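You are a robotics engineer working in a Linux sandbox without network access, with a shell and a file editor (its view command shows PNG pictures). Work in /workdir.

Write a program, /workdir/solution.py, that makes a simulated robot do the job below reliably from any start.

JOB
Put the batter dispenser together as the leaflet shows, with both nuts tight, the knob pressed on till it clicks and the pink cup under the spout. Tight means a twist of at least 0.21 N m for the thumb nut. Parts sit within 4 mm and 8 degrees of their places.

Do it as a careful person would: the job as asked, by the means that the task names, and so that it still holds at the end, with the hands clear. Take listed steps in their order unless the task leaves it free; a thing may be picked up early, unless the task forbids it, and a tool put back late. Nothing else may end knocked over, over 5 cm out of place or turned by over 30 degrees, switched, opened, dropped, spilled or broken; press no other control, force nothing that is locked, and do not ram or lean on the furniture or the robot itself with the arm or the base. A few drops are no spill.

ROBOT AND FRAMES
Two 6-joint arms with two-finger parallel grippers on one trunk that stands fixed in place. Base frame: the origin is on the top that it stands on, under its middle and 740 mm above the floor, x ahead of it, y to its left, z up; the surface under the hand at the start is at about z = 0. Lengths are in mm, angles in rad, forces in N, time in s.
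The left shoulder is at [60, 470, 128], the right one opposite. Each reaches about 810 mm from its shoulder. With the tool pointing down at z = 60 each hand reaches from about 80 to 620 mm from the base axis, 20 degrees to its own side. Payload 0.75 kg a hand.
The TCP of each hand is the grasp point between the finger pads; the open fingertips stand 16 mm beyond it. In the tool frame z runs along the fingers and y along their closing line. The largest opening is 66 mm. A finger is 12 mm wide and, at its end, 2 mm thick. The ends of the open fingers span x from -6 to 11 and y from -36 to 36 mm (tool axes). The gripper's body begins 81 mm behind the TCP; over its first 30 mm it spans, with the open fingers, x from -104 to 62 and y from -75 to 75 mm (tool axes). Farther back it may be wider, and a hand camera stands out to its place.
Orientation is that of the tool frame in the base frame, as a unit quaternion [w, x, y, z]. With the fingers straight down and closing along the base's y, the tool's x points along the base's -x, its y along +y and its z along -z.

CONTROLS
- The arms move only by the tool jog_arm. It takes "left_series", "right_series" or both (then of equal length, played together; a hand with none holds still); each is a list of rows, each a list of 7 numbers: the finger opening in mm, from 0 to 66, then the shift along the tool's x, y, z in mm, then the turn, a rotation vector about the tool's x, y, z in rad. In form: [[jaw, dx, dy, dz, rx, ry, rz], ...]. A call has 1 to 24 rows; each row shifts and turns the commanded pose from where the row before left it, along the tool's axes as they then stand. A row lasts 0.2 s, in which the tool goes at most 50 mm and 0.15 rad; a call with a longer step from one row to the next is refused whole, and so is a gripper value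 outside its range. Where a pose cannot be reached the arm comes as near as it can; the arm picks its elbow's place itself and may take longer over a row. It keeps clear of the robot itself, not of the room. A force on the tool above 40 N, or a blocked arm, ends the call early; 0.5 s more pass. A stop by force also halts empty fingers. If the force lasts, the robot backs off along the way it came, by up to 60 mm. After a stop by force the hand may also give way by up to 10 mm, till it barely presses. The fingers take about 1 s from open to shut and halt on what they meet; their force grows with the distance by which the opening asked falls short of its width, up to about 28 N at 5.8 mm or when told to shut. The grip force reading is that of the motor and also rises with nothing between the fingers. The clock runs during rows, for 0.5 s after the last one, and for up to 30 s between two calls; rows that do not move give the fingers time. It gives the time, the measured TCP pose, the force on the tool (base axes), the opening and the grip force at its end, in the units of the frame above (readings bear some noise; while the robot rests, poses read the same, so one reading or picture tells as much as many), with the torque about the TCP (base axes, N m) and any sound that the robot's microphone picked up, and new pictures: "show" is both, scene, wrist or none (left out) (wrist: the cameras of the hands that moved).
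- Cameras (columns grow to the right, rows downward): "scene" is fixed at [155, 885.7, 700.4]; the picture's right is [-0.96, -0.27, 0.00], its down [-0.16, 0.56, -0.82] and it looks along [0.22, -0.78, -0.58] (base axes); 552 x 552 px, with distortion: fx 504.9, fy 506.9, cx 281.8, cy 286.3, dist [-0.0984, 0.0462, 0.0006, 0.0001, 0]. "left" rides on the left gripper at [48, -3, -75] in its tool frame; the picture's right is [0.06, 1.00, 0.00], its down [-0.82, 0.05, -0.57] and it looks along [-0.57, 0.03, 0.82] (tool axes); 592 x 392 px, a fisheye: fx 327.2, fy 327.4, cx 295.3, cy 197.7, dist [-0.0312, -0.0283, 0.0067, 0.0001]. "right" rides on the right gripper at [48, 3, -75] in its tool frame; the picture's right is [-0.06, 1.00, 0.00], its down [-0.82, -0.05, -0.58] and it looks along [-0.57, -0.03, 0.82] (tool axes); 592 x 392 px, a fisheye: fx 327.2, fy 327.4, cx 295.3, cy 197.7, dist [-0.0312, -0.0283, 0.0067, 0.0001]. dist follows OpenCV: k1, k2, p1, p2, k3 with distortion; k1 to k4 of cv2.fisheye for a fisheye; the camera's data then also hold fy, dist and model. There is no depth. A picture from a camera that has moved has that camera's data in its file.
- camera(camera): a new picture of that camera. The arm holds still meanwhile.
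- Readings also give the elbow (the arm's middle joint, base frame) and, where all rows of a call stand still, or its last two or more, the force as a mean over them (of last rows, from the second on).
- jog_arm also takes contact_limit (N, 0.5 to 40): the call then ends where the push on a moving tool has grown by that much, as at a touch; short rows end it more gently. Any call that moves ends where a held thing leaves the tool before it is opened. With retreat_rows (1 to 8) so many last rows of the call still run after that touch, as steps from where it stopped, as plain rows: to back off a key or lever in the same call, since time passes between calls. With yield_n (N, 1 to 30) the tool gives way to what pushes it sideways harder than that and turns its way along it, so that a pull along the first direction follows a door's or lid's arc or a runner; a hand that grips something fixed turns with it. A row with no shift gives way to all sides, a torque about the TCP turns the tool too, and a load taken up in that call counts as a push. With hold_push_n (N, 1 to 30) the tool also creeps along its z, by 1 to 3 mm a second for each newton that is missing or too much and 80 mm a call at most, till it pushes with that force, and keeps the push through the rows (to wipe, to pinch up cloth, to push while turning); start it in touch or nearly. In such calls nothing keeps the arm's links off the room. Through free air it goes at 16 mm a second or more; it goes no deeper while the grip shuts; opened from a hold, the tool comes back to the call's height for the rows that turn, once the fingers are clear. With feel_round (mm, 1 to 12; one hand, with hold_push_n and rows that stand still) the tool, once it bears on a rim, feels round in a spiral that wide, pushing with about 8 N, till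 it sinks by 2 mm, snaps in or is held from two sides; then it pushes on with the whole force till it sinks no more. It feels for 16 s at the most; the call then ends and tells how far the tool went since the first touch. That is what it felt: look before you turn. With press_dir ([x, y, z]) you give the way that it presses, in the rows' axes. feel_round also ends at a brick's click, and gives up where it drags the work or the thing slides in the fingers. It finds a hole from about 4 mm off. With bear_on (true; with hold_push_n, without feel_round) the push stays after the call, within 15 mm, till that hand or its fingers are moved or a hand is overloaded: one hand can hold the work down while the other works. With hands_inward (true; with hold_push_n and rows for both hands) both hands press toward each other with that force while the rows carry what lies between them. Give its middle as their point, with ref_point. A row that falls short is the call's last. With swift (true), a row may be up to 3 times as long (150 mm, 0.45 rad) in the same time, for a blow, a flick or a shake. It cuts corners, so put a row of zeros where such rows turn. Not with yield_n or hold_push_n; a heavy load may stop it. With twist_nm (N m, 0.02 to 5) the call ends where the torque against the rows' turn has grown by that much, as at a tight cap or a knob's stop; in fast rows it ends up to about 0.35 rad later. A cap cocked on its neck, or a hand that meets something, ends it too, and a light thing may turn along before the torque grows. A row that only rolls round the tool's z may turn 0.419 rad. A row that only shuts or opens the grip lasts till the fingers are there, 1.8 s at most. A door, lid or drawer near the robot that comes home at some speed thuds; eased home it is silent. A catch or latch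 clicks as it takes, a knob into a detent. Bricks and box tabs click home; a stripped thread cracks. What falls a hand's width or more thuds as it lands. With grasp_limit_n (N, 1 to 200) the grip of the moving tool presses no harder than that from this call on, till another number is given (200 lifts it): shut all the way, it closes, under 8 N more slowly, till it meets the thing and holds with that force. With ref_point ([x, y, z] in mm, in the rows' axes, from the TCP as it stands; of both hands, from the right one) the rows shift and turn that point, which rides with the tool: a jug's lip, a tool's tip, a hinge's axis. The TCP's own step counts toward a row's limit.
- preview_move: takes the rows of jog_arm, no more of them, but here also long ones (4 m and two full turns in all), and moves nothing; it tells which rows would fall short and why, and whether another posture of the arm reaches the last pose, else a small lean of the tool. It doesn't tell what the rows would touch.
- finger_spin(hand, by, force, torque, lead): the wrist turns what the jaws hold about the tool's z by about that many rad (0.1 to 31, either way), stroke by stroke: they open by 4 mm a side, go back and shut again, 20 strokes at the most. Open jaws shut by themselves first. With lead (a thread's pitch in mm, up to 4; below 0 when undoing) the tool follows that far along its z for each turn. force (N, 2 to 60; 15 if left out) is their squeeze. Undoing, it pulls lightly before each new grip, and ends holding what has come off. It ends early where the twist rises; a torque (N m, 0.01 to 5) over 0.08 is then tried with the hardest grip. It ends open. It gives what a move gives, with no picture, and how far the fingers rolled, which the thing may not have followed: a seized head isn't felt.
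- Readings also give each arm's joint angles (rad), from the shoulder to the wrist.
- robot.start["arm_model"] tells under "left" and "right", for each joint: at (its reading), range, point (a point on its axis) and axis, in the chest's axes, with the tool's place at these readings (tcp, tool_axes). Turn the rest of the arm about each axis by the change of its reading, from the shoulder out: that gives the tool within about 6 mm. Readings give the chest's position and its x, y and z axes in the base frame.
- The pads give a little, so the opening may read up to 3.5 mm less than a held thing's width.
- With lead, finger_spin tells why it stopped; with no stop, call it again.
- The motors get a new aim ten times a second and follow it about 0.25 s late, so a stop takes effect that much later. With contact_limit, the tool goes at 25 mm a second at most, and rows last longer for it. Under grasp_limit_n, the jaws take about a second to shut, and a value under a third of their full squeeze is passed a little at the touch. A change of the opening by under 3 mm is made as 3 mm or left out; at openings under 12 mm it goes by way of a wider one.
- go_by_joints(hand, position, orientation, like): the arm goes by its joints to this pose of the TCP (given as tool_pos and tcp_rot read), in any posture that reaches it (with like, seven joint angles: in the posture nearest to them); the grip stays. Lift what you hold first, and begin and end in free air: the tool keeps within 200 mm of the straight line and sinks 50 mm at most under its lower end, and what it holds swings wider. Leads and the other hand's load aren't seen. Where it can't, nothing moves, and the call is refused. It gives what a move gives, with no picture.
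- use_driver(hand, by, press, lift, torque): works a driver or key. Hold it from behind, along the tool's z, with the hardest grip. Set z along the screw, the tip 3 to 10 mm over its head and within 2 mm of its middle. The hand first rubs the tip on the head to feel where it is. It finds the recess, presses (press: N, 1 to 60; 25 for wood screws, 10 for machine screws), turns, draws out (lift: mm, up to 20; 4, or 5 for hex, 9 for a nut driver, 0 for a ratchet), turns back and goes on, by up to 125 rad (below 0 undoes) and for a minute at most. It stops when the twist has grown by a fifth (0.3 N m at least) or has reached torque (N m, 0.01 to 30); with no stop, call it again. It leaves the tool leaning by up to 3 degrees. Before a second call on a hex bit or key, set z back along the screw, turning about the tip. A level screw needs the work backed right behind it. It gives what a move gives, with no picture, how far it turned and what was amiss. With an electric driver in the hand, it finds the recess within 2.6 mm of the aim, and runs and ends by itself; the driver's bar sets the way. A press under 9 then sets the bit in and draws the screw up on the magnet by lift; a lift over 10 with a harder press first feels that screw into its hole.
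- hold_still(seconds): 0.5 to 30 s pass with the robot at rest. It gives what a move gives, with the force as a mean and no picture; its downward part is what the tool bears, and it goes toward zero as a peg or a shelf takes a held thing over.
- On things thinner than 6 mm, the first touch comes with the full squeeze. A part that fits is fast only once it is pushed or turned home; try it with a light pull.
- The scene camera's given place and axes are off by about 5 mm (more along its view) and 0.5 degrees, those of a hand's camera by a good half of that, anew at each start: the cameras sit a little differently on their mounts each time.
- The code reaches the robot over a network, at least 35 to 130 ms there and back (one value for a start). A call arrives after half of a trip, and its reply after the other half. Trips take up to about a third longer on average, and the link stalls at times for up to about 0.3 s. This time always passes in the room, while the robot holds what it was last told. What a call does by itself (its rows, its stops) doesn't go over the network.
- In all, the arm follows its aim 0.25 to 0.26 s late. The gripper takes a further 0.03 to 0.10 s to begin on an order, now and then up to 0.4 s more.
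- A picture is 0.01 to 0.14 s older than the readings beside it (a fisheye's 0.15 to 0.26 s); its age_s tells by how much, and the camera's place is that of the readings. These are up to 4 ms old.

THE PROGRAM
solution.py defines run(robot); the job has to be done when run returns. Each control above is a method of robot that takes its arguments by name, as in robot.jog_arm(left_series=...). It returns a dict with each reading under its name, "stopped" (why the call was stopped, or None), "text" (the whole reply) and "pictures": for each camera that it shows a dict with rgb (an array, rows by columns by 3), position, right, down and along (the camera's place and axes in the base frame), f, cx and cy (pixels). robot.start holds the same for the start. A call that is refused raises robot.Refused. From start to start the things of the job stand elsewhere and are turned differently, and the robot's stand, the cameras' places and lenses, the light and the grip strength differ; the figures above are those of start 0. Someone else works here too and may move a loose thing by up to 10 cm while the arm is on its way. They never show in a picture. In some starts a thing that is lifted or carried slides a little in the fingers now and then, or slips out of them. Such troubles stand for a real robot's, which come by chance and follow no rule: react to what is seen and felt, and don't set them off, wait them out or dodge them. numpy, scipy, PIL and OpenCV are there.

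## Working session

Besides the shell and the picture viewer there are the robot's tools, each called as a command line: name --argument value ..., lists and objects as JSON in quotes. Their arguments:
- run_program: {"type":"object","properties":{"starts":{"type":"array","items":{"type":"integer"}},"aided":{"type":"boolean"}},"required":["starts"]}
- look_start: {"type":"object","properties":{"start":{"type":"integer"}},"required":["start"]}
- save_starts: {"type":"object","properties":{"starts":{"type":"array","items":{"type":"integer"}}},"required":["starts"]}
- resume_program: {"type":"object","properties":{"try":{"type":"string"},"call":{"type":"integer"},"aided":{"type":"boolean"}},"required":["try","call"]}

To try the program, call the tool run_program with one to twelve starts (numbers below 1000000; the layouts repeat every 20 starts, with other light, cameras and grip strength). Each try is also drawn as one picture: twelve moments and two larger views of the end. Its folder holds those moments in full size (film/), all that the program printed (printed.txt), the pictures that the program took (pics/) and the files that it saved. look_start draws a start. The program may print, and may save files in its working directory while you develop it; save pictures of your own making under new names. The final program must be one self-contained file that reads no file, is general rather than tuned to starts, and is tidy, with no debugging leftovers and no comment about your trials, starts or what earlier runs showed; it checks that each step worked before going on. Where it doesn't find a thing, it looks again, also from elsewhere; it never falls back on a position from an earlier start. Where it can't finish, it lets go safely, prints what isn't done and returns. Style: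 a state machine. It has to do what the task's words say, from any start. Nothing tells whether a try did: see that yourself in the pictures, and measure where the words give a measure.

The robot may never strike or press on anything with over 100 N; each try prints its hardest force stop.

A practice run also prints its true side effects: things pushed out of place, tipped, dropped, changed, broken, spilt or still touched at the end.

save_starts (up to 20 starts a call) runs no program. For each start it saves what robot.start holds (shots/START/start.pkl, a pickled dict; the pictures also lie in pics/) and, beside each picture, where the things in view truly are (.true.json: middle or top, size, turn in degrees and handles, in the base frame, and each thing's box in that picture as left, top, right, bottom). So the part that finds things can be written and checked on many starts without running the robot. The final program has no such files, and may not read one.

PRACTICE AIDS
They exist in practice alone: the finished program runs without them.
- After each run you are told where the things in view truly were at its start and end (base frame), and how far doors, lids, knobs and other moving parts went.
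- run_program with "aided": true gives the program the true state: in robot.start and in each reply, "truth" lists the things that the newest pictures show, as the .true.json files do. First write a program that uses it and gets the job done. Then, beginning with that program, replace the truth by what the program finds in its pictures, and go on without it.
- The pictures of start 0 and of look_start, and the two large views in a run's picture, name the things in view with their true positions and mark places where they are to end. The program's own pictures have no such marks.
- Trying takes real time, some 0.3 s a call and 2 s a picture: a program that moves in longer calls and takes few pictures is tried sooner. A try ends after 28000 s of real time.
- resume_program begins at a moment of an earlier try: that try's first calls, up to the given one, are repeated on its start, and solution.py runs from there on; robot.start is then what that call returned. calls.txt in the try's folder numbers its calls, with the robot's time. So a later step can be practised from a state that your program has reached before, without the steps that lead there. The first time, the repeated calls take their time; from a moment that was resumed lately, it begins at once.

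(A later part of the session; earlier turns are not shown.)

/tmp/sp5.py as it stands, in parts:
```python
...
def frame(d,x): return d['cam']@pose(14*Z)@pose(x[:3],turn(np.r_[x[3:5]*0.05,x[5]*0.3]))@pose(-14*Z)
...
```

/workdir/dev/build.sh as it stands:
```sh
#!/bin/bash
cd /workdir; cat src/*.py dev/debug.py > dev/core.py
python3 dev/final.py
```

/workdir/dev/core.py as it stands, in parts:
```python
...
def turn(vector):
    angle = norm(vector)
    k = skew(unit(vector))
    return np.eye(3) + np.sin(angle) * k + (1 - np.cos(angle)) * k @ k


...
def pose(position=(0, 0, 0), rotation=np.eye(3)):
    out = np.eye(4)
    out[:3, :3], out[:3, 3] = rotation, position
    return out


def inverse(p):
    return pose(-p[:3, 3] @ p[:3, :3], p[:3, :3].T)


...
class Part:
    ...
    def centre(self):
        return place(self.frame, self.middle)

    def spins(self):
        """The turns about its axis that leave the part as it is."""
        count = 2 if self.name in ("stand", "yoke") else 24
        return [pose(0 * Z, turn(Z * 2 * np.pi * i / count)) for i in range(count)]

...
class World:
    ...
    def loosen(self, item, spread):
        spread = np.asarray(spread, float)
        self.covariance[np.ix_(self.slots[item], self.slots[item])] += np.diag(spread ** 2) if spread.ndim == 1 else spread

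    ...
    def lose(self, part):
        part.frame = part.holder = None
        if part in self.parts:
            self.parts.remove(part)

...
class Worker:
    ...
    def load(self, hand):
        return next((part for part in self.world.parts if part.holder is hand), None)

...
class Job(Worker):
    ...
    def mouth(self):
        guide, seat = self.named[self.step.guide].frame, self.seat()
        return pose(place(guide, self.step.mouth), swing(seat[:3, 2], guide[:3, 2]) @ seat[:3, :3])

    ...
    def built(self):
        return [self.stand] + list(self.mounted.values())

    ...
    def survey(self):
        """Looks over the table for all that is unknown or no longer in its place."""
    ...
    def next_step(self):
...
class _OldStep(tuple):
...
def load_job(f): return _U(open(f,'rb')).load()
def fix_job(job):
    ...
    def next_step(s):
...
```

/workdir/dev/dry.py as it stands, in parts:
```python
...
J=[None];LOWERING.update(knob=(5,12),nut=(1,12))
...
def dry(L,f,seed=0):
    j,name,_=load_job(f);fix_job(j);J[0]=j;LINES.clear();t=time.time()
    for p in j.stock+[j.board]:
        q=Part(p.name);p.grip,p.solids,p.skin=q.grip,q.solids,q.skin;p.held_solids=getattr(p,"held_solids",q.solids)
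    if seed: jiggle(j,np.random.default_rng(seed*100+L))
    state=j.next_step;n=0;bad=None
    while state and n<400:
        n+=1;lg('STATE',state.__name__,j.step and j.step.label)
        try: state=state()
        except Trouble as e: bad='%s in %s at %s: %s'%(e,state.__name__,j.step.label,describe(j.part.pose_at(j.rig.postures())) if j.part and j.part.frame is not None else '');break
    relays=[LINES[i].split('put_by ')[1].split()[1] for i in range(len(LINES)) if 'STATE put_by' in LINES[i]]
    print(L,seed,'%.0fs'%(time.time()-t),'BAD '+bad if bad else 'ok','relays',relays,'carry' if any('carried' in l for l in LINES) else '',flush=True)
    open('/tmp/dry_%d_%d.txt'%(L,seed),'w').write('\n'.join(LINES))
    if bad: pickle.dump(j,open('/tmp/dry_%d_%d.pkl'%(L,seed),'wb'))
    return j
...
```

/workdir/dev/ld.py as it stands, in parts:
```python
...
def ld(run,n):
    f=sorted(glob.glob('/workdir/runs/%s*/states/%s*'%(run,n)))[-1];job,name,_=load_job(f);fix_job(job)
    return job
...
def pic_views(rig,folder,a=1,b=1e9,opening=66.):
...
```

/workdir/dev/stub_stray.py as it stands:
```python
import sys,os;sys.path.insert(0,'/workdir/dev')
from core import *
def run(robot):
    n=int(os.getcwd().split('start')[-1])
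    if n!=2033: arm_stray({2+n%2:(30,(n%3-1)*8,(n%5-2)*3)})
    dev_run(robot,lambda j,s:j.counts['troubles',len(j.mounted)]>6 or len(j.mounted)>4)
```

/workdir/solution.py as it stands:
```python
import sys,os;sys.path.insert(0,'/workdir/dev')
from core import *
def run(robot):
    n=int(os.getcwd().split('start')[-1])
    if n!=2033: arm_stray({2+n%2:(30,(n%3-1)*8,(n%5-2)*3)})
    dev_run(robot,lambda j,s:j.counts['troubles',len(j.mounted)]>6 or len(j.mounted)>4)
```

```bash
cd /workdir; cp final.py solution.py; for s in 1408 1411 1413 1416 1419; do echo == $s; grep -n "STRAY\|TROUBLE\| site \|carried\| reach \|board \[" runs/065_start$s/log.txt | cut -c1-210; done
```

```text
== 1408
2:  28   58    board [371.1  26.6  -0. ] [ 0.   0.  -0.3] deg (np.float64(0.6890072910824453), 3566)
60:  32  168 stand [495.4   9.7   8.7] [-0.2  3.4  5.9] deg reach 192
61:  32  169 site [375.4  -5.3  12. ] [-0.   0.  95.9] deg 14 ['knob']
81:  66  214 stand [495.8   9.2   8. ] [-0.2  3.3  5.8] deg reach 192
82:  66  216 site [360.8  -5.8  12. ] [-0.   0.  95.8] deg 15 ['cup']
109:  97  269 stand [495.6   8.4   7.9] [-0.2  3.2  6. ] deg reach 193
110:  97  270 site [345.6  -6.6  12. ] [-0.  0. 96.] deg 13 []
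130: 136  337    carried [(array([  2.6, -10.7,   1.9]), array([  6.9, -12.7,  -1.8]), 15.7), (array([ 4.1, -9.4,  3.1]), array([2.9, 1. , 0.9]), 15.8)]
132: 164  380    board [346.8  24.7  -0.1] [ 0.  -0.   2.1] deg (np.float64(0.778421433743664), 2762)
177: 168  419 stand [353.2 -14.6  12. ] [-0. -0. 97.] deg reach -22
254: 256  552 STRAY 2.350000000000001 [421.7 -15.3  12.1] [ -0.   0. 104.] deg False [ 17.  114.9  58.2 156.1]
== 1411
2:  28   55    board [367.6  27.3  -0. ] [-0.   0.   0.1] deg (np.float64(0.6978437412489499), 3571)
62:  32  176 stand [285. -19.  12.] [-0.  -0.  78.3] deg reach -41
111:  96  272 TROUBLE the yoke has slipped 
114:  97  272 TROUBLE a move was stopped: stopped in row 1 (left hand): the held thing left the tool; the commanded pose is now the measured one 
117: 145  340    board [368.   28.5  -0.1] [ 0.  -0.   0.3] deg (np.float64(0.7771753162922799), 3873)
291: 370  726 STRAY 3.050000000000001 [375.6 -17.7  12.2] [-0.  -0.  69.1] deg True [141.7  85.   69.6 157.1]
293: 372  732 TROUBLE a move was stopped: None 
296: 401  774    board [366.6  28.5  -0.1] [0.  0.  0.3] deg (np.float64(0.8561782579338285), 2962)
== 1413
2:  28   51    board [360.  -58.8  -0. ] [-0.   0.  -0.7] deg (np.float64(0.6800232288037166), 3444)
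61:  32  157 stand [ 459.2 -128.3    7.9] [-0.4  3.3  4. ] deg reach 120
62:  32  159 site [369.2 -23.3  12. ] [  0.   0. -76.] deg 13 ['nut']
87:  62  203 stand [ 459.2 -127.8    7.7] [-0.3  3.2  4. ] deg reach 119
88:  62  204 site [354.2 -22.8  12. ] [  0.   0. -76.] deg 13 ['cup']
114:  99  259 stand [ 459.4 -128.     7.6] [-0.3  3.3  4.1] deg reach 119
115:  99  260 site [339.4 -23.   12. ] [  0.    0.  -75.9] deg 13 []
135: 143  329    carried [(array([2.6, 2.6, 3.4]), array([6.2, 0.2, 5.5]), 15.6), (array([-2. , -1.1,  3.1]), array([0.9, 5.5, 5.6]), 16.0)]
137: 170  371    board [349.3 -56.    0. ] [ 0.  -0.  -1.8] deg (np.float64(0.8379934210526315), 2432)
184: 174  407 stand [340.4 -23.7  12. ] [ -0.    0.  102.4] deg reach -27
404: 467  879 STRAY 2.3000000000000007 [409.4 -41.3  12.1] [ -0.  -0. 109.] deg False [ 18.2 111.6  89.4 137.1]
567: 688 1200 TROUBLE the funnel has slipped 
== 1416
2:  28   53    board [367.  27.  -0.] [ 0.   0.  -0.3] deg (np.float64(0.7003205128205128), 3744)
57:  32  164 stand [376.4 -47.6  12. ] [ 0.  -0.   1.7] deg reach 88
58:  32  165 site [331.4  -2.6  12. ] [ 0.  -0.  71.7] deg 8 []
70:  65  214 TROUBLE a move was stopped: stopped in row 8 (left hand): the held thing left the tool; the commanded pose is now the measured one 
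73:  93  262    board [366.5  26.8  -0.1] [ 0.   0.  -0.2] deg (np.float64(0.8235955056179776), 2670)
80:  97  275 stand [348.4 -21.2  12. ] [-0.  -0.  36.3] deg reach 65
81:  97  275 site [333.4   8.8  12. ] [ 0.  -0.  66.3] deg 4 []
93: 130  319    carried [(array([ 0.4, -5.8,  0.9]), array([-0.9, -2. ,  2.1]), 15.6), (array([ 0.8, -6.6,  0. ]), array([ 2.1,  3. , -3.5]), 15.8)]
95: 161  367    board [366.   27.5  -0. ] [-0.  -0.  -0.2] deg (np.float64(0.8180032733224223), 3055)
101: 165  377 stand [334.1   2.1  12.1] [-0.  -0.  66.3] deg reach -10
175: 247  500 STRAY 1.1000000000000005 [367.2  -6.6  12.1] [ 0.  -0.  63.2] deg True [158.8  71.8  69.2 158.6]
188: 276  554    carried [(array([-4.1, -0.1,  1.3]), array([-2. ,  1.4, -1.8]), 12.4), (array([-1.3, -0.9,  0.5]), array([-0.2,  0.9, -1.6]), 15.4)]
190: 307  599    board [365.9  27.2  -0.1] [ 0.  -0.  -0.2] deg (np.float64(0.7385514777525171), 3079)
199: 311  615 stand [364.3  -8.1  12.7] [-0.1 -0.  63.9] deg reach 21
200: 311  615 site [334.3   6.9  12. ] [-0.  -0.  63.9] deg 3 []
212: 339  656    carried [(array([-5.2,  0.7,  1.6]), array([-4.9,  5.3, -0.7]), 12.4), (array([-1. , -1.3,  1.4]), array([-0.9,  1.1, -5. ]), 15.4)]
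214: 366  700    board [365.7  27.3  -0. ] [ 0.  -0.  -0.2] deg (np.float64(0.8050108932461874), 2754)
224: 366  704 stand [330.9   6.2  12.7] [-0.1 -0.1 65.7] deg reach -14
396: 572 1034 TROUBLE the nut is not where it was 
399: 602 1066    board [365.8  27.3   0. ] [ 0.  -0.  -0.1] deg (np.float64(0.7977198697068404), 3070)
564: 784 1345 TROUBLE a move was stopped: stopped in row 6 (right hand): the held thing left the tool; the commanded pose is now the measured one 
567: 829 1400    board [365.8  27.8  -0. ] [ 0.  -0.  -0.2] deg (np.float64(0.7242130750605327), 4130)
603: 856 1452 TROUBLE the funnel has slipped 
630: 893 1500    board [365.6  27.5  -0. ] [-0.  -0.  -0.2] deg (np.float64(0.8017182130584193), 2910)
653: 917 1541 TROUBLE the funnel has slipped 
678: 958 1588    board [365.6  27.9  -0. ] [ 0.  -0.  -0.2] deg (np.float64(0.7811559301625527), 3322)
== 1419
2:  28   44    board [365.5  29.3  -0. ] [0.  0.  0.4] deg (np.float64(0.6871385293307629), 3631)
60:  32  143 stand [527.1 -44.2   8. ] [  5.   -0.6 170.8] deg reach 191
61:  32  148 site [527.1 -44.2  12. ] [  0.   -0.  140.9] deg 4 []
76:  64  196    carried [(array([-8.6, -3.2,  2. ]), array([ 3.1, -3.8, -0.4]), 15.6), (array([-4.5,  2.8, -9.7]), array([7.6, 5.4, 1.4]), 15.6)]
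78:  91  238    board [366.1  29.3  -0. ] [ 0.  -0.   0.5] deg (np.float64(0.8593028139437211), 2381)
85:  95  249 stand [514.9 -39.7   7.7] [  4.   -1.4 143. ] deg reach 145
86:  95  256 site [484.9 -24.7  12. ] [  0.  -0. 133.] deg 3 []
98: 126  303    carried [(array([-2.8, -6.2,  1.4]), array([-2. ,  1.9, -2.2]), 15.6), (array([ 3.6, -0.6,  2.3]), array([-1.3, -1.8, -5.1]), 15.6)]
100: 157  349    board [365.2  29.6  -0. ] [ 0.  -0.   0.4] deg (np.float64(0.8959390862944162), 2758)
106: 161  359 stand [485.4 -28.9  12. ] [ -0.    0.  135.6] deg reach 116
107: 161  360 site [350.4   1.1  12. ] [-0.   0.  75.6] deg 13 []
125: 200  420 TROUBLE a move was stopped: stopped in row 6 (right hand): the held thing left the tool; the commanded pose is now the measured one 
128: 232  470    board [364.8  30.5  -0.1] [ 0.  -0.   0.4] deg (np.float64(0.8408178167214312), 2739)
140: 236  493 stand [417.5  11.6  12. ] [ -0.    0.  116.3] deg reach 59
141: 236  493 site [372.5  -3.4  12. ] [-0.   0.  86.3] deg 4 []
153: 269  535    carried [(array([-1.3,  3.4,  0.9]), array([ 3.2, -2.6, -1. ]), 15.8), (array([-0.4,  3. ,  1.2]), array([ 1.3, -1.3, -5.3]), 15.6)]
155: 300  580    board [365.1  30.   -0.1] [ 0.  -0.   0.4] deg (np.float64(0.8364820846905537), 3070)
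161: 304  588 stand [371.2  -1.4  12. ] [-0.   0.  86.4] deg reach -11
376: 571  982 STRAY 1.7500000000000007 [424.8 -14.8  12.1] [-0.  -0.  95.8] deg True [ 41.5 141.1  60.5 159.9]
389: 602 1022    carried [(array([-0.9, -0.1,  0.7]), array([ 1.3, -1.1, -3.5]), 12.3), (array([-3.6,  3.7, 11.5]), array([-3.5, -2.4, -0.3]), 12.1)]
391: 633 1057    board [365.1  30.5  -0.1] [0.  0.  0.4] deg (np.float64(0.7593958552862663), 2847)
423: 637 1093 stand [420.5 -11.8  12.2] [-0.  -0.  95.2] deg reach 18
424: 637 1093 site [345.5 -11.8  12. ] [-0.  -0.  95.2] deg 6 []
438: 670 1143    carried [(array([12.3, -1.4, 12.7]), array([-2.1,  1. ,  0.4]), 15.6), (array([-6.1, -1.3,  1.8]), array([-1.8, -2.3, -2.6]), 13.0)]
440: 698 1178    board [365.4  29.5  -0.1] [ 0.  -0.   0.4] deg (np.float64(0.8379004245465071), 2591)
445: 698 1180 stand [345.3 -10.   12.5] [-0.1 -0.1 91. ] deg reach -27
625: 948 1505 TROUBLE the funnel has slipped 
```

```bash
cd /workdir; sed -n 150,200p src/70_hand.py; sed -n 288,296p runs/065_start1411/log.txt | cut -c1-600; cat > /tmp/t5.py <<'E'
src=open('/tmp/t4.py').read().split("jobs=[]")[0]
exec(src)
for f in sorted(glob.glob('/workdir/runs/065_start2033/states/*next_step.pkl')):
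    j=load_job(f)[0]
    if j.stand_ready and len(j.mounted)==3: break
fix_job(j);J[0]=j;j.rig.robot=types.SimpleNamespace(hold_still=lambda **k:None)
f0=j.stand.frame;print(f0,[ (p.name,p.centre()) for p in j.world.parts])
new=pose((405,-32,12.2),turn(Z*91*DEG))
if new[:3,0]@f0[:3,0]<0:new=new@j.stand.spins()[1]
for p in j.built(): p.frame=new@inverse(f0)@p.frame
for h in j.rig.hands: h.joints=h.command=h.home
state=j.next_step;t=time.time()
while len(j.mounted)<5:
    print(state.__name__,end=' ');j.planner.effort=0;state=state()
print(time.time()-t,j.stand.frame)
E
OMP_NUM_THREADS=1 python3 /tmp/t5.py 0; python3 - <<'E'
import pickle,numpy as np
np.set_printoptions(precision=2,suppress=True,linewidth=200)
f=open('/workdir/runs/065_start1411/trace.pkl','rb')
while 1:
    try:d=pickle.load(f)
    except EOFError:break
    if 369<=d['n']<=376:print(d['n'],d['hand'],d['q0'],'cmd',d['c'],'got',d['q'],d['f'])
E
```

```text
    def play(self, tracks, stride=35.0, rest=1, **options):
        """Runs the hands' commands through their tracks of joint commands, in step with each other."""
        dense = {hand: [hand.command] for hand in tracks}
        for goals in zip(*tracks.values()):
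            lines = {hand: np.linspace(dense[hand][-1], goal, 9) for hand, goal in zip(tracks, goals)}
            rows = np.vstack([hand.rows(commands) for hand, commands in lines.items()])
            count = int(8.5 * max(norm(rows[:, 1:4]).max() / stride, norm(rows[:, 4:]).max() / 0.12)) + 1
            for hand, commands in lines.items():
                dense[hand].extend(np.linspace(commands[0], commands[-1], count + 1)[1:])
        dense = {hand: np.array(commands + commands[-1:] * rest) for hand, commands in dense.items()}
        for first in range(0, max(map(len, dense.values())) - 1, 24):
            parts = {hand: commands[first:first + 25] for hand, commands in dense.items()}
            reply = self.jog({hand: hand.rows(part) for hand, part in parts.items()}, **options)
            for hand, part in parts.items():
                hand.command = hand.posture_near(hand.tool(part[-1], False), hand.joints, False, -1)
            if reply["stopped"] or any(travel(hand.command, hand.joints) > 120 for hand in tracks):
                self.resync(*tracks)
                raise Trouble("a move was stopped: %s" % reply["stopped"])

    def resync(self, *hands):
        for hand in hands:
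            hand.command, hand.drift = hand.joints, np.zeros(6)

    def move(self, paths, stride=35.0, free=True):
        """Takes the hands along their paths of postures, which have the same length."""
        before = {hand: ([hand.joints] + list(path))[-2] for hand, path in paths.items()}
        self.play({hand: hand.commands(path) for hand, path in paths.items()}, stride, 1 if stride > 14 else 2)
        for hand, path in paths.items():
            hand.learn(path[-1] - before[hand], before[hand], free)

    def settle(self, hand, tool, point=0 * Z, tolerance=0.8, tilt=0.02, tries=8):
        """Creeps up on a near pose, unless something holds the hand back; returns the distance that is left."""
        for left in range(tries, -1, -1):
            miss = norm((place(tool, point) - place(hand.now(), point)) * LEVEL_FIRST)
            leaning = norm(turn_of(tool[:3, :3] @ hand.now()[:3, :3].T)) > tilt
            log("     STRAIN", hand.strain(point), left, tries) if norm(hand.strain(point)) > 4.5 else None
            held_back = (left < tries and hand.force[2] > 12) or (left < tries - 1 and norm(hand.strain(point)) > 7)
            if not left or held_back or (miss < tolerance and not leaning):
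                return miss
            self.move({hand: [hand.correction(tool, point, tilt if left > tries // 2 else 3 * tilt)]}, 12)

    def glide(self, hand, tool, stride=15.0):
        """Goes straight to a near pose."""
        start = hand.now()
        count = int(norm(tool[:3, 3] - start[:3, 3]) / 40) + 1
        self.move({hand: hand.path_through(blend(start, tool, (i + 1) / count) for i in range(count))}, stride)

    def relax(self, *hands):
        """Sets each command to the middle of its dead band, so that the hands give way evenly."""
        self.play({hand: [hand.command - hand.slack()] for hand in hands}, 12)

 370  726 check nut 0.71 [ 0.3 -1.4  2.7]
 370  726 STATE step_done the first nut tight
 370  726 STATE next_step the first nut tight
 370  726 STRAY 3.050000000000001 [375.6 -17.7  12.2] [-0.  -0.  69.1] deg True [141.7  85.   69.6 157.1]
 372  732   <jog_arm> None left hand out of reach, approached as far as the arm can: row 18 (row 18: the arm can't take that pose from this posture; short by 4.0 mm and 0.052 rad)
 372  732 TROUBLE a move was stopped: None 
 372  732 STATE recover the first nut tight
 374  734 STATE survey the first nut tight
 401  774    board [366.6  28.5  -0.1] [0.  0.  0.3] deg (np.float64(0.8561782579338285), 2962)
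[[  0.2   1.   -0.  375. ]
 [ -1.    0.2  -0.  -21.5]
 [ -0.    0.    1.   12.3]
 [  0.    0.    0.    1. ]] [('board', array([359.7, -57.6,  19.6])), ('stand', array([375. , -21.5, 107.8])), ('leaflet', array([698.7, 284.4,  94.4])), ('lid', array([ 200.5, -225.9,   26.9])), ('yoke', array([374.3, -21. , 176.4])), ('funnel', array([ 392.5, -396.7,   81.3])), ('cup', array([374.9, -21.4,  53.5])), ('knob', array([482.2,  83.7,  24.6])), ('rod', array([ 457.5, -245.1,  107.5])), ('nut', array([186.1, 207.5,  14.6])), ('spring', array([ 502.7, -272. ,   28.6])), ('nut', array([ 391.8, -114.9,  188.8]))]
next_step assess choose_grasp ready_stand <lambda> next_step ready_stand next_step assess choose_grasp pick put_by next_step assess choose_grasp pick approach insert start_nut stroke regrip stroke regrip stroke regrip stroke regrip stroke regrip stroke regrip stroke regrip tighten release check step_done next_step assess choose_grasp pick approach insert release check step_done 13.402968883514404 [[  0.2   1.    0.  345. ]
 [ -1.    0.2  -0.  -17. ]
 [  0.    0.    1.   12. ]
 [  0.    0.    0.    1. ]]
369 left [1.01 0.35 1.19 0.04 1.58 2.29] cmd [1.   0.36 1.02 0.05 1.74 2.27] got [1.01 0.35 1.02 0.04 1.74 2.29] [-3.7, 4.8, -4.0]
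371 left [1.01 0.35 1.02 0.04 1.74 2.29] cmd [ 0.37 -0.46  1.68  0.01  1.71 -0.02] got [ 0.38 -0.46  1.68  0.    1.72  0.01] [4.0, -2.5, 4.2]
372 left [ 0.38 -0.46  1.68  0.    1.72  0.01] cmd [ 1.03 -0.33  2.07  0.32  0.05  0.07] got [ 1.03 -0.33  2.07  0.32  0.05  0.07] [0.5, 0.6, 2.6]
373 left [ 1.03 -0.33  2.07  0.32  0.05  0.07] cmd [ 1.03 -0.33  2.07  0.32  0.05  0.07] got [ 1.03 -0.33  2.07  0.32  0.05  0.08] [0.1, 1.1, 2.4]
374 left [ 1.03 -0.33  2.07  0.32  0.05  0.08] cmd [ 1.02 -0.51  2.15  0.2   0.12  0.19] got [ 1.03 -0.48  2.16  0.16  0.09  0.23] [2.9, -3.7, 0.7]
375 left [ 1.03 -0.48  2.16  0.16  0.09  0.23] cmd [ 0.37 -0.45  1.66  0.03  1.74 -0.04] got [ 0.36 -0.46  1.68  0.04  1.73 -0.04] [-2.0, 0.1, -3.6]
376 left [ 0.36 -0.46  1.68  0.04  1.73 -0.04] cmd [ 0.47 -0.62  1.9   0.05  1.83 -1.07] got [ 0.48 -0.6   1.9   0.05  1.82 -1.05] [4.2, -0.8, 2.7]
```

```bash
cd /workdir; grep -c "was stopped: None" runs/0[56]*/printed.txt | grep -v ":0"; grep -l "out of reach, approached" runs/0[56]*/log.txt | wc -l;  grep -h "out of reach, approached" runs/0[56]*/log.txt | cut -c1-220 | head; python3 - <<'E'
import pickle,numpy as np,glob
np.set_printoptions(precision=2,suppress=True,linewidth=200)
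n=0
for g in sorted(glob.glob('/workdir/runs/0[56][35689]*/trace.pkl')):
    f=open(g,'rb')
    while 1:
        try:d=pickle.load(f)
        except EOFError:break
        if d['q0'][4]*d['q'][4]<0:
            n+=1
            if n<25 or '065' in g: print(g[14:28],d['n'],d['hand'],d['q0'],d['q'],np.abs(d['c']-d['q']).max().round(2),d['load'])
print(n)
E
sed -n 39,118p src/70_hand.py
```

```text
runs/055_start1038/printed.txt:1
runs/065_start1411/printed.txt:1
2
 415  688   <jog_arm> None left hand out of reach, approached as far as the arm can: row 15 (row 15: the arm can't take that pose from this posture; short by 5.0 mm and 0.017 rad)
 372  732   <jog_arm> None left hand out of reach, approached as far as the arm can: row 18 (row 18: the arm can't take that pose from this posture; short by 4.0 mm and 0.052 rad)
058_start223/t 615 left [ 1.5   0.14  2.03 -0.57  0.88  1.48] [ 1.59  0.24  2.35  1.39 -0.86 -0.64] 0.01 None
058_start223/t 628 left [ 1.48  0.24  2.26  1.38 -0.77 -0.75] [ 1.44  0.76  1.07 -0.16  1.87 -0.11] 0.01 nut
058_start223/t 656 left [1.32 0.09 2.17 0.27 0.41 2.61] [ 1.56  0.25  2.2   1.87 -1.13 -0.75] 0.01 nut
058_start223/t 667 left [ 1.68  0.33  2.19  1.93 -1.2  -0.69] [ 1.1  -0.18  2.28 -0.07  0.88  0.07] 0.01 None
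058_start236/t 747 right [ 1.15 -0.02  2.18 -0.16  0.82 -2.43] [ 1.3   0.05  1.59  1.42 -0.69 -1.33] 0.02 rod
058_start236/t 776 right [ 1.39  0.13  2.04  1.04 -0.95 -0.74] [ 0.44  0.72  0.98  0.17  1.39 -1.26] 0.03 None
059_start1213/ 483 left [ 1.53 -0.05  2.34 -0.67  0.97 -1.09] [ 1.45  0.43  1.86  1.44 -0.59 -0.98] 0.01 nut
059_start1213/ 493 left [ 1.52  0.44  1.98  1.36 -0.64 -0.83] [ 1.34  0.26  1.83 -0.17  0.67  0.47] 0.02 None
065_start1416/ 250 left [ 0.34 -0.44  1.68  0.03  1.71 -0.02] [ 1.11  0.1   2.38  0.53 -0.72 -0.34] 0.02 None
065_start1416/ 280 left [ 0.95  0.15  2.29  0.32 -0.61 -0.24] [ 0.35 -0.45  1.68  0.02  1.71 -0.02] 0.02 None
065_start1416/ 313 left [ 0.36 -0.45  1.68  0.02  1.7  -0.01] [ 0.99  0.16  2.3   0.35 -0.64 -0.24] 0.02 None
065_start1416/ 343 left [ 1.03  0.06  2.39  0.44 -0.61 -0.32] [ 0.35 -0.44  1.69  0.01  1.71 -0.01] 0.02 None
065_start1419/ 573 left [ 0.36 -0.44  1.67  0.01  1.71 -0.01] [ 0.88  0.07  2.42 -0.02 -0.67  0.01] 0.02 None
065_start1419/ 583 right [ 0.35 -0.46  1.68  0.02  1.71 -0.  ] [ 1.27  0.17  2.3   1.07 -0.88 -0.59] 0.01 None
065_start1419/ 606 left [ 0.95  0.14  2.27  0.48 -0.57 -0.33] [ 0.35 -0.44  1.68  0.03  1.72 -0.02] 0.03 None
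065_start1419/ 607 right [ 0.87  0.14  2.32  0.36 -0.66 -0.24] [ 0.34 -0.46  1.69  0.04  1.72 -0.03] 0.04 None
065_start1419/ 651 right [ 0.35 -0.46  1.67  0.01  1.71 -0.01] [ 1.11  0.24  2.19  1.01 -0.81 -0.59] 0.02 None
065_start1419/ 676 right [ 1.34  0.15  2.27  1.35 -0.96 -0.77] [ 0.34 -0.46  1.69  0.03  1.72 -0.03] 0.03 None
18
    def friction(self, joints):
        """Sag and half the dead band of each joint."""
        weight = place(self.tool(joints, False), -120 * Z)
        load = self.jacobian(joints, False).T @ np.r_[Z, np.cross(weight, Z)] / 1000
        return SAG * load, PLAY + PLAY_UNDER_LOAD * abs(load)

    def slack(self):
        """Where each command lies in its joint's dead band."""
        return self.command - self.joints - self.friction(self.joints)[0] - self.drift

    def strain(self, point):
        """How far the command of a point of the tool lies beyond what the dead bands explain."""
        slack, play = self.slack(), self.friction(self.joints)[1]
        motion = self.jacobian(self.joints) @ (slack - np.clip(slack, -play, play))
        return motion[:3] + np.cross(motion[3:], place(self.now(), point))

    def spare_lift(self):
        """How much higher the hand may be told to go before its shoulder lags too far."""
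        return (SHOULDER_LAG + self.command[1] - self.joints[1]) * norm((self.now()[:3, 3] - self.shoulder())[:2])

    def commands(self, path):
        """Two commands for each posture: one takes up the dead band, the next one moves."""
        out, command, here = [], self.command, self.joints
        for goal in path:
            sense = np.sign(goal - here) * (abs(goal - here) > 2e-4)
            (sag, play), (next_sag, next_play) = self.friction(here), self.friction(goal)
            ready = command + sense * np.maximum(0.8 * play - sense * (command - here - sag - self.drift), 0)
            command = ready + goal - here + next_sag - sag + sense * (next_play - play)
            out, here = out + [ready, command], goal
        return out

    def learn(self, step, before, free):
        """A joint that has just moved has its command at the edge of its dead band, or beyond it if something held the hand back."""
        sense, free = np.sign(step), free or (self.joints - before) @ (step * LEVERS ** 2) > 0.75 * norm(step * LEVERS) ** 2
        beyond = sense * self.slack() - self.friction(self.joints)[1]
        self.drift += np.clip(sense * (self.joints - before) / 0.009, 0, 0.85) * sense * (beyond if free else beyond.clip(max=0))

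    def recall_command(self):
        """A large drift after a free move is no friction: the robot's command is not where it was taken to be."""
        if norm(self.drift * LEVERS) > 25:
            self.command, self.drift = self.command - self.drift, np.zeros(6)

    def rows(self, commands):
        frames = self.tool(commands, False)
        steps = np.linalg.inv(frames[:-1]) @ frames[1:]
        return np.c_[np.full(len(steps), self.jaw), steps[:, :3, 3], turn_of(steps[:, :3, :3])]

    def path_through(self, tools):
        """Postures through some tool poses, which may lie a trifle beyond the stretched arm."""
        path = [self.joints]
        for tool in tools:
            stretch = place(tool, -TOOL * Z) - self.shoulder()
            path.append(self.posture_near(shifted(tool, -np.clip(norm(stretch) - STRETCHED, 0, 10) * unit(stretch)), path[-1]))
            if path[-1] is None or abs(path[-1] - path[-2]).max() > 1.2:
                raise Trouble("a pose is out of reach")
        return path[1:]

    def correction(self, tool, point, tilt, ease=0.3):
        """The posture that puts a point of the tool in its place. The wrist rests while the tilt is fine, the elbow
        while the point misses by less than ease without it, and no joint turns back through its dead band for a trifle."""
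        if norm(turn_of(tool[:3, :3] @ self.now()[:3, :3].T)) > tilt:
            return self.path_through([tool])[0]
        at, slope = place(self.now(), point), self.jacobian(self.joints)[:, :3]
        slope, miss = slope[:3] - skew(at) @ slope[3:], place(tool, point) - at
        step = np.r_[np.linalg.lstsq(slope[:, :2], miss, rcond=None)[0], 0]
        if norm(miss - slope @ step) > ease:
            step = np.linalg.solve(slope, miss)
        trifling = (norm(slope.T * LEVEL_FIRST) * abs(step) < 0.3) & (step * self.slack()[:3] < 0)
        return self.joints + np.r_[step * ~trifling, 0, 0, 0]


class Rig:
    """Moves the hands and takes the pictures."""

    def __init__(self, robot, world):
        self.robot, self.world, self.clicks = robot, world, 0
        self.hands = self.left, self.right = Hand("left", 1), Hand("right", -1)
        self.note(robot.start)
        for hand in self.hands:
            hand.command = hand.joints
```

```bash
cd /workdir; cat > /tmp/t6.py <<'E'
exec(open('/workdir/dev/ld.py').read())
core.debug_views=lambda *a:None;core.log=lambda *a:None
f=sorted(glob.glob('/workdir/runs/065_start2033/states/*_stroke.pkl'))[1];j=load_job(f)[0];fix_job(j)
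print('before',j.step.label,j.stand.frame[:3,3],j.stand.frame[:3,0],j.mouth()[:3,3])
j.world.lose(j.part)
for h in j.rig.hands:
    j.world.loosen(h,60*h.UNREST)
V=pic_views(j.rig,'/workdir/runs/064_start2033',417,441)
j.look_round=lambda *a:V;j.seek=lambda *a:None
print(j.survey().__name__,j.stand.frame[:3,3],j.stand.frame[:3,0],j.mouth()[:3,3],[(p.name,p.frame is not None and p.centre()) for p in j.stock if p.name=='nut'])
E
OMP_NUM_THREADS=1 python3 /tmp/t6.py; sed -i 's/        try: state=state()$/        j.planner.effort=0\n        try: state=state()/; s/fix_job(j);J\[0\]=j;LINES.clear();t=time.time()$/fix_job(j);J[0]=j;LINES.clear();t=time.time();j.rig.robot=__import__("types").SimpleNamespace(hold_still=lambda **k:None)/' dev/dry.py; OMP_NUM_THREADS=1 timeout 520 python3 dev/dry.py all
```

```text
before the first nut tight [375.8 -19.4  12.3] [ 0.2 -1.   0. ] [ 394.2 -112.6  193.3]
next_step [405.  -33.1  12.3] [ 0. -1.  0.] [ 405.9 -128.   193.3] [('nut', array([ 405.2, -128.2,  194.9])), ('nut', array([186.1, 207.5,  14.6]))]
0 0 40s ok relays ['second'] 
1 0 49s ok relays ['cup', 'cup', 'first'] carry
2 0 34s ok relays ['cup', 'first'] carry
3 0 30s ok relays ['first'] carry
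5 0 34s ok relays ['second'] 
4 0 54s ok relays ['cup', 'cup', 'cup', 'second'] carry
6 0 43s ok relays ['second'] carry
7 0 51s ok relays ['second', 'knob'] carry
8 0 50s ok relays ['cup', 'second'] carry
9 0 35s ok relays ['cup', 'first'] carry
10 0 50s ok relays ['cup', 'second', 'funnel'] carry
11 0 68s ok relays ['second', 'spring'] 
12 0 39s ok relays ['cup', 'second'] carry
14 0 39s ok relays ['second'] 
13 0 60s ok relays ['cup', 'cup', 'first', 'second'] carry
15 0 37s ok relays ['second'] carry
16 0 33s ok relays ['first'] carry
17 0 35s ok relays ['cup', 'first'] carry
18 0 38s ok relays ['second'] carry
19 0 56s ok relays ['second'] carry
```

```bash
cd /workdir; bash dev/build.sh; cp final.py solution.py; python3 -m py_compile solution.py && diff dev/final_064.py solution.py
```

```text
unused []
undefined set()
2628 lines; longest 152
332c332
<     "stand": [Grip((POST_SPAN, 0, 148), 16, 0, 100, 0, (25, 35, 45, 55, 65, 75))],
---
>     "stand": [Grip((POST_SPAN, 0, 148), 16, 0, 100, 0, (25, 35, 45, 55, 65, 75)), Grip((POST_SPAN, 0, 105), 16, 0, 70, 0, (35, 45, 55, 65, 75))],
1510c1510
< APPROACH, HOVER, LIFT, STRAY = 45.0, 16.0, 40.0, 8.0
---
> APPROACH, HOVER, LIFT, STRAY, MOST_EFFORT = 45.0, 16.0, 40.0, 8.0, 24000
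1569c1569
<         self.dice, self.whim = np.random.default_rng(0), 0.0
---
>         self.dice, self.whim, self.effort = np.random.default_rng(0), 0.0, 0
1582,1583c1582,1590
<     @staticmethod
<     def best(space, options, margins):
---
>     def count_effort(self):
>         """Bounds a search; during a long one, a call now and then keeps the link to the robot alive."""
>         self.effort += 1
>         if self.effort > MOST_EFFORT:
>             raise Trouble("the search for a plan takes too long")
>         if self.effort % 4000 == 0:
>             self.rig.robot.hold_still(seconds=0.5)
> 
>     def best(self, space, options, margins):
1584a1592
>         self.count_effort()
1744a1753,1758
> def riders(world, stand):
>     """The parts that are on the stand, and go along with it."""
>     spots = {part: local(stand.frame, part.centre()) for part in world.parts if part.grip and part is not stand}
>     return [part for part, spot in spots.items() if (abs(spot[:2]) < PLATE_HALF).all() and spot[2] > PLATE_TOP]
> 
> 
1764c1778,1779
<     gaps = {part: plate_gaps(frames, part) for part in planner.world.parts if part is not stand}
---
>     moving = [stand] + riders(planner.world, stand)
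>     gaps = {part: plate_gaps(frames, part) for part in planner.world.parts if part not in moving}
1788,1790c1803,1807
< def post_holds(planner, spaces, frames, ends):
<     """A hold for each hand on its post that serves through all the poses, or None. The hand that reaches farther chooses first."""
<     grip, chosen, clear = GRIPS["stand"][0], {}, []
---
> def post_holds(planner, spaces, frames, stand):
>     """A hold for each hand on its post that serves through all the poses, or None. The hand that reaches farther chooses first.
>     Under a yoke, the posts are taken lower down."""
>     load = riders(planner.world, stand)
>     grip, chosen, clear = GRIPS["stand"][any(part.name == "yoke" for part in load)], {}, []
1795c1812,1813
<         for hold in ends[side] @ holds:
---
>         on_stand = Space(hand, planner.board, [place(part.frame, part.skin) for part in load], gape(grip))
>         for hold in stand.spins()[side] @ holds:
1797c1815
<             if within and all(space.along([frame @ hold], 20) for space, frame in zip(clear, samples)):
---
>             if within and on_stand.along([frames[0] @ hold], 6) and all(space.along([frame @ hold], 20) for space, frame in zip(clear, samples)):
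1810c1828
<     spaces = [planner.space(hand, gape(stand.grip), [stand], True) for hand in planner.rig.hands]
---
>     spaces = [planner.space(hand, gape(stand.grip), [stand] + riders(planner.world, stand), True) for hand in planner.rig.hands]
1814c1832
<         holds = len(frames) > 1 and post_holds(planner, spaces, np.array([stand.frame @ flip, *frames]), stand.spins())
---
>         holds = len(frames) > 1 and post_holds(planner, spaces, np.array([stand.frame @ flip, *frames]), stand)
2057c2075
<         rig, last = self.rig, stand.frame
---
>         rig, last, load = self.rig, stand.frame, {part: inverse(stand.frame) @ part.frame for part in riders(self.world, stand)}
2073a2092,2093
>                 for part, offset in load.items():
>                     self.world.attach(part, stand, offset, spread(0.4, 0.25, 0.002, 0.003))
2120c2140
<         self.nut_bears, self.clicks_before = False, 0
---
>         self.nut_bears, self.clicks_before, self.first_end = False, 0, np.zeros(3)
2122a2143
>         self.planner.effort = 0
2182a2204
>             self.first_end = self.stand.frame[:3, 0]
2197c2219,2220
<         """Finds the stand anew, and the mounted parts with it."""
---
>         """Finds the stand anew, and the mounted parts with it. Its two ends are alike: it is taken to have turned the
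>         shorter way, unless the first nut shows otherwise."""
2201a2225,2226
>         if self.stand.frame[:3, 0] @ self.first_end < 0:
>             self.swap_ends()
2210c2235,2238
<             self.world.put(self.stand, self.stand.frame @ self.stand.spins()[1], spread(1, 0.2, 0.001, 0.005))
---
>             self.swap_ends()
> 
>     def swap_ends(self):
>         self.world.put(self.stand, self.stand.frame @ self.stand.spins()[1], spread(1, 0.2, 0.001, 0.005))
2253a2282,2289
>     def stand_in_reach(self):
>         return out_of_reach(self.rig, self.stand.frame) < 3
> 
>     def stand_has_strayed(self):
>         """Tells, a few times in each step, that the stand has been pushed out of reach and has to be readied again."""
>         self.stand_ready = self.stand_in_reach() or self.count("strays") > 3
>         return not self.stand_ready
> 
2256c2292
<         if not self.inspect(self.stand):
---
>         if not self.mounted and not self.inspect(self.stand):
2259c2295
<         fine = out_of_reach(self.rig, frame) < 5 and lean(frame) < 2 * DEG and insets(self.board, frame).min() > 0
---
>         fine = self.stand_in_reach() and lean(frame) < 2 * DEG and insets(self.board, frame).min() > 0
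2312a2349,2350
>             if self.stand_has_strayed():
>                 return self.ready_stand
2417a2456,2457
>         if not picks and self.stand_has_strayed():
>             return self.ready_stand
```

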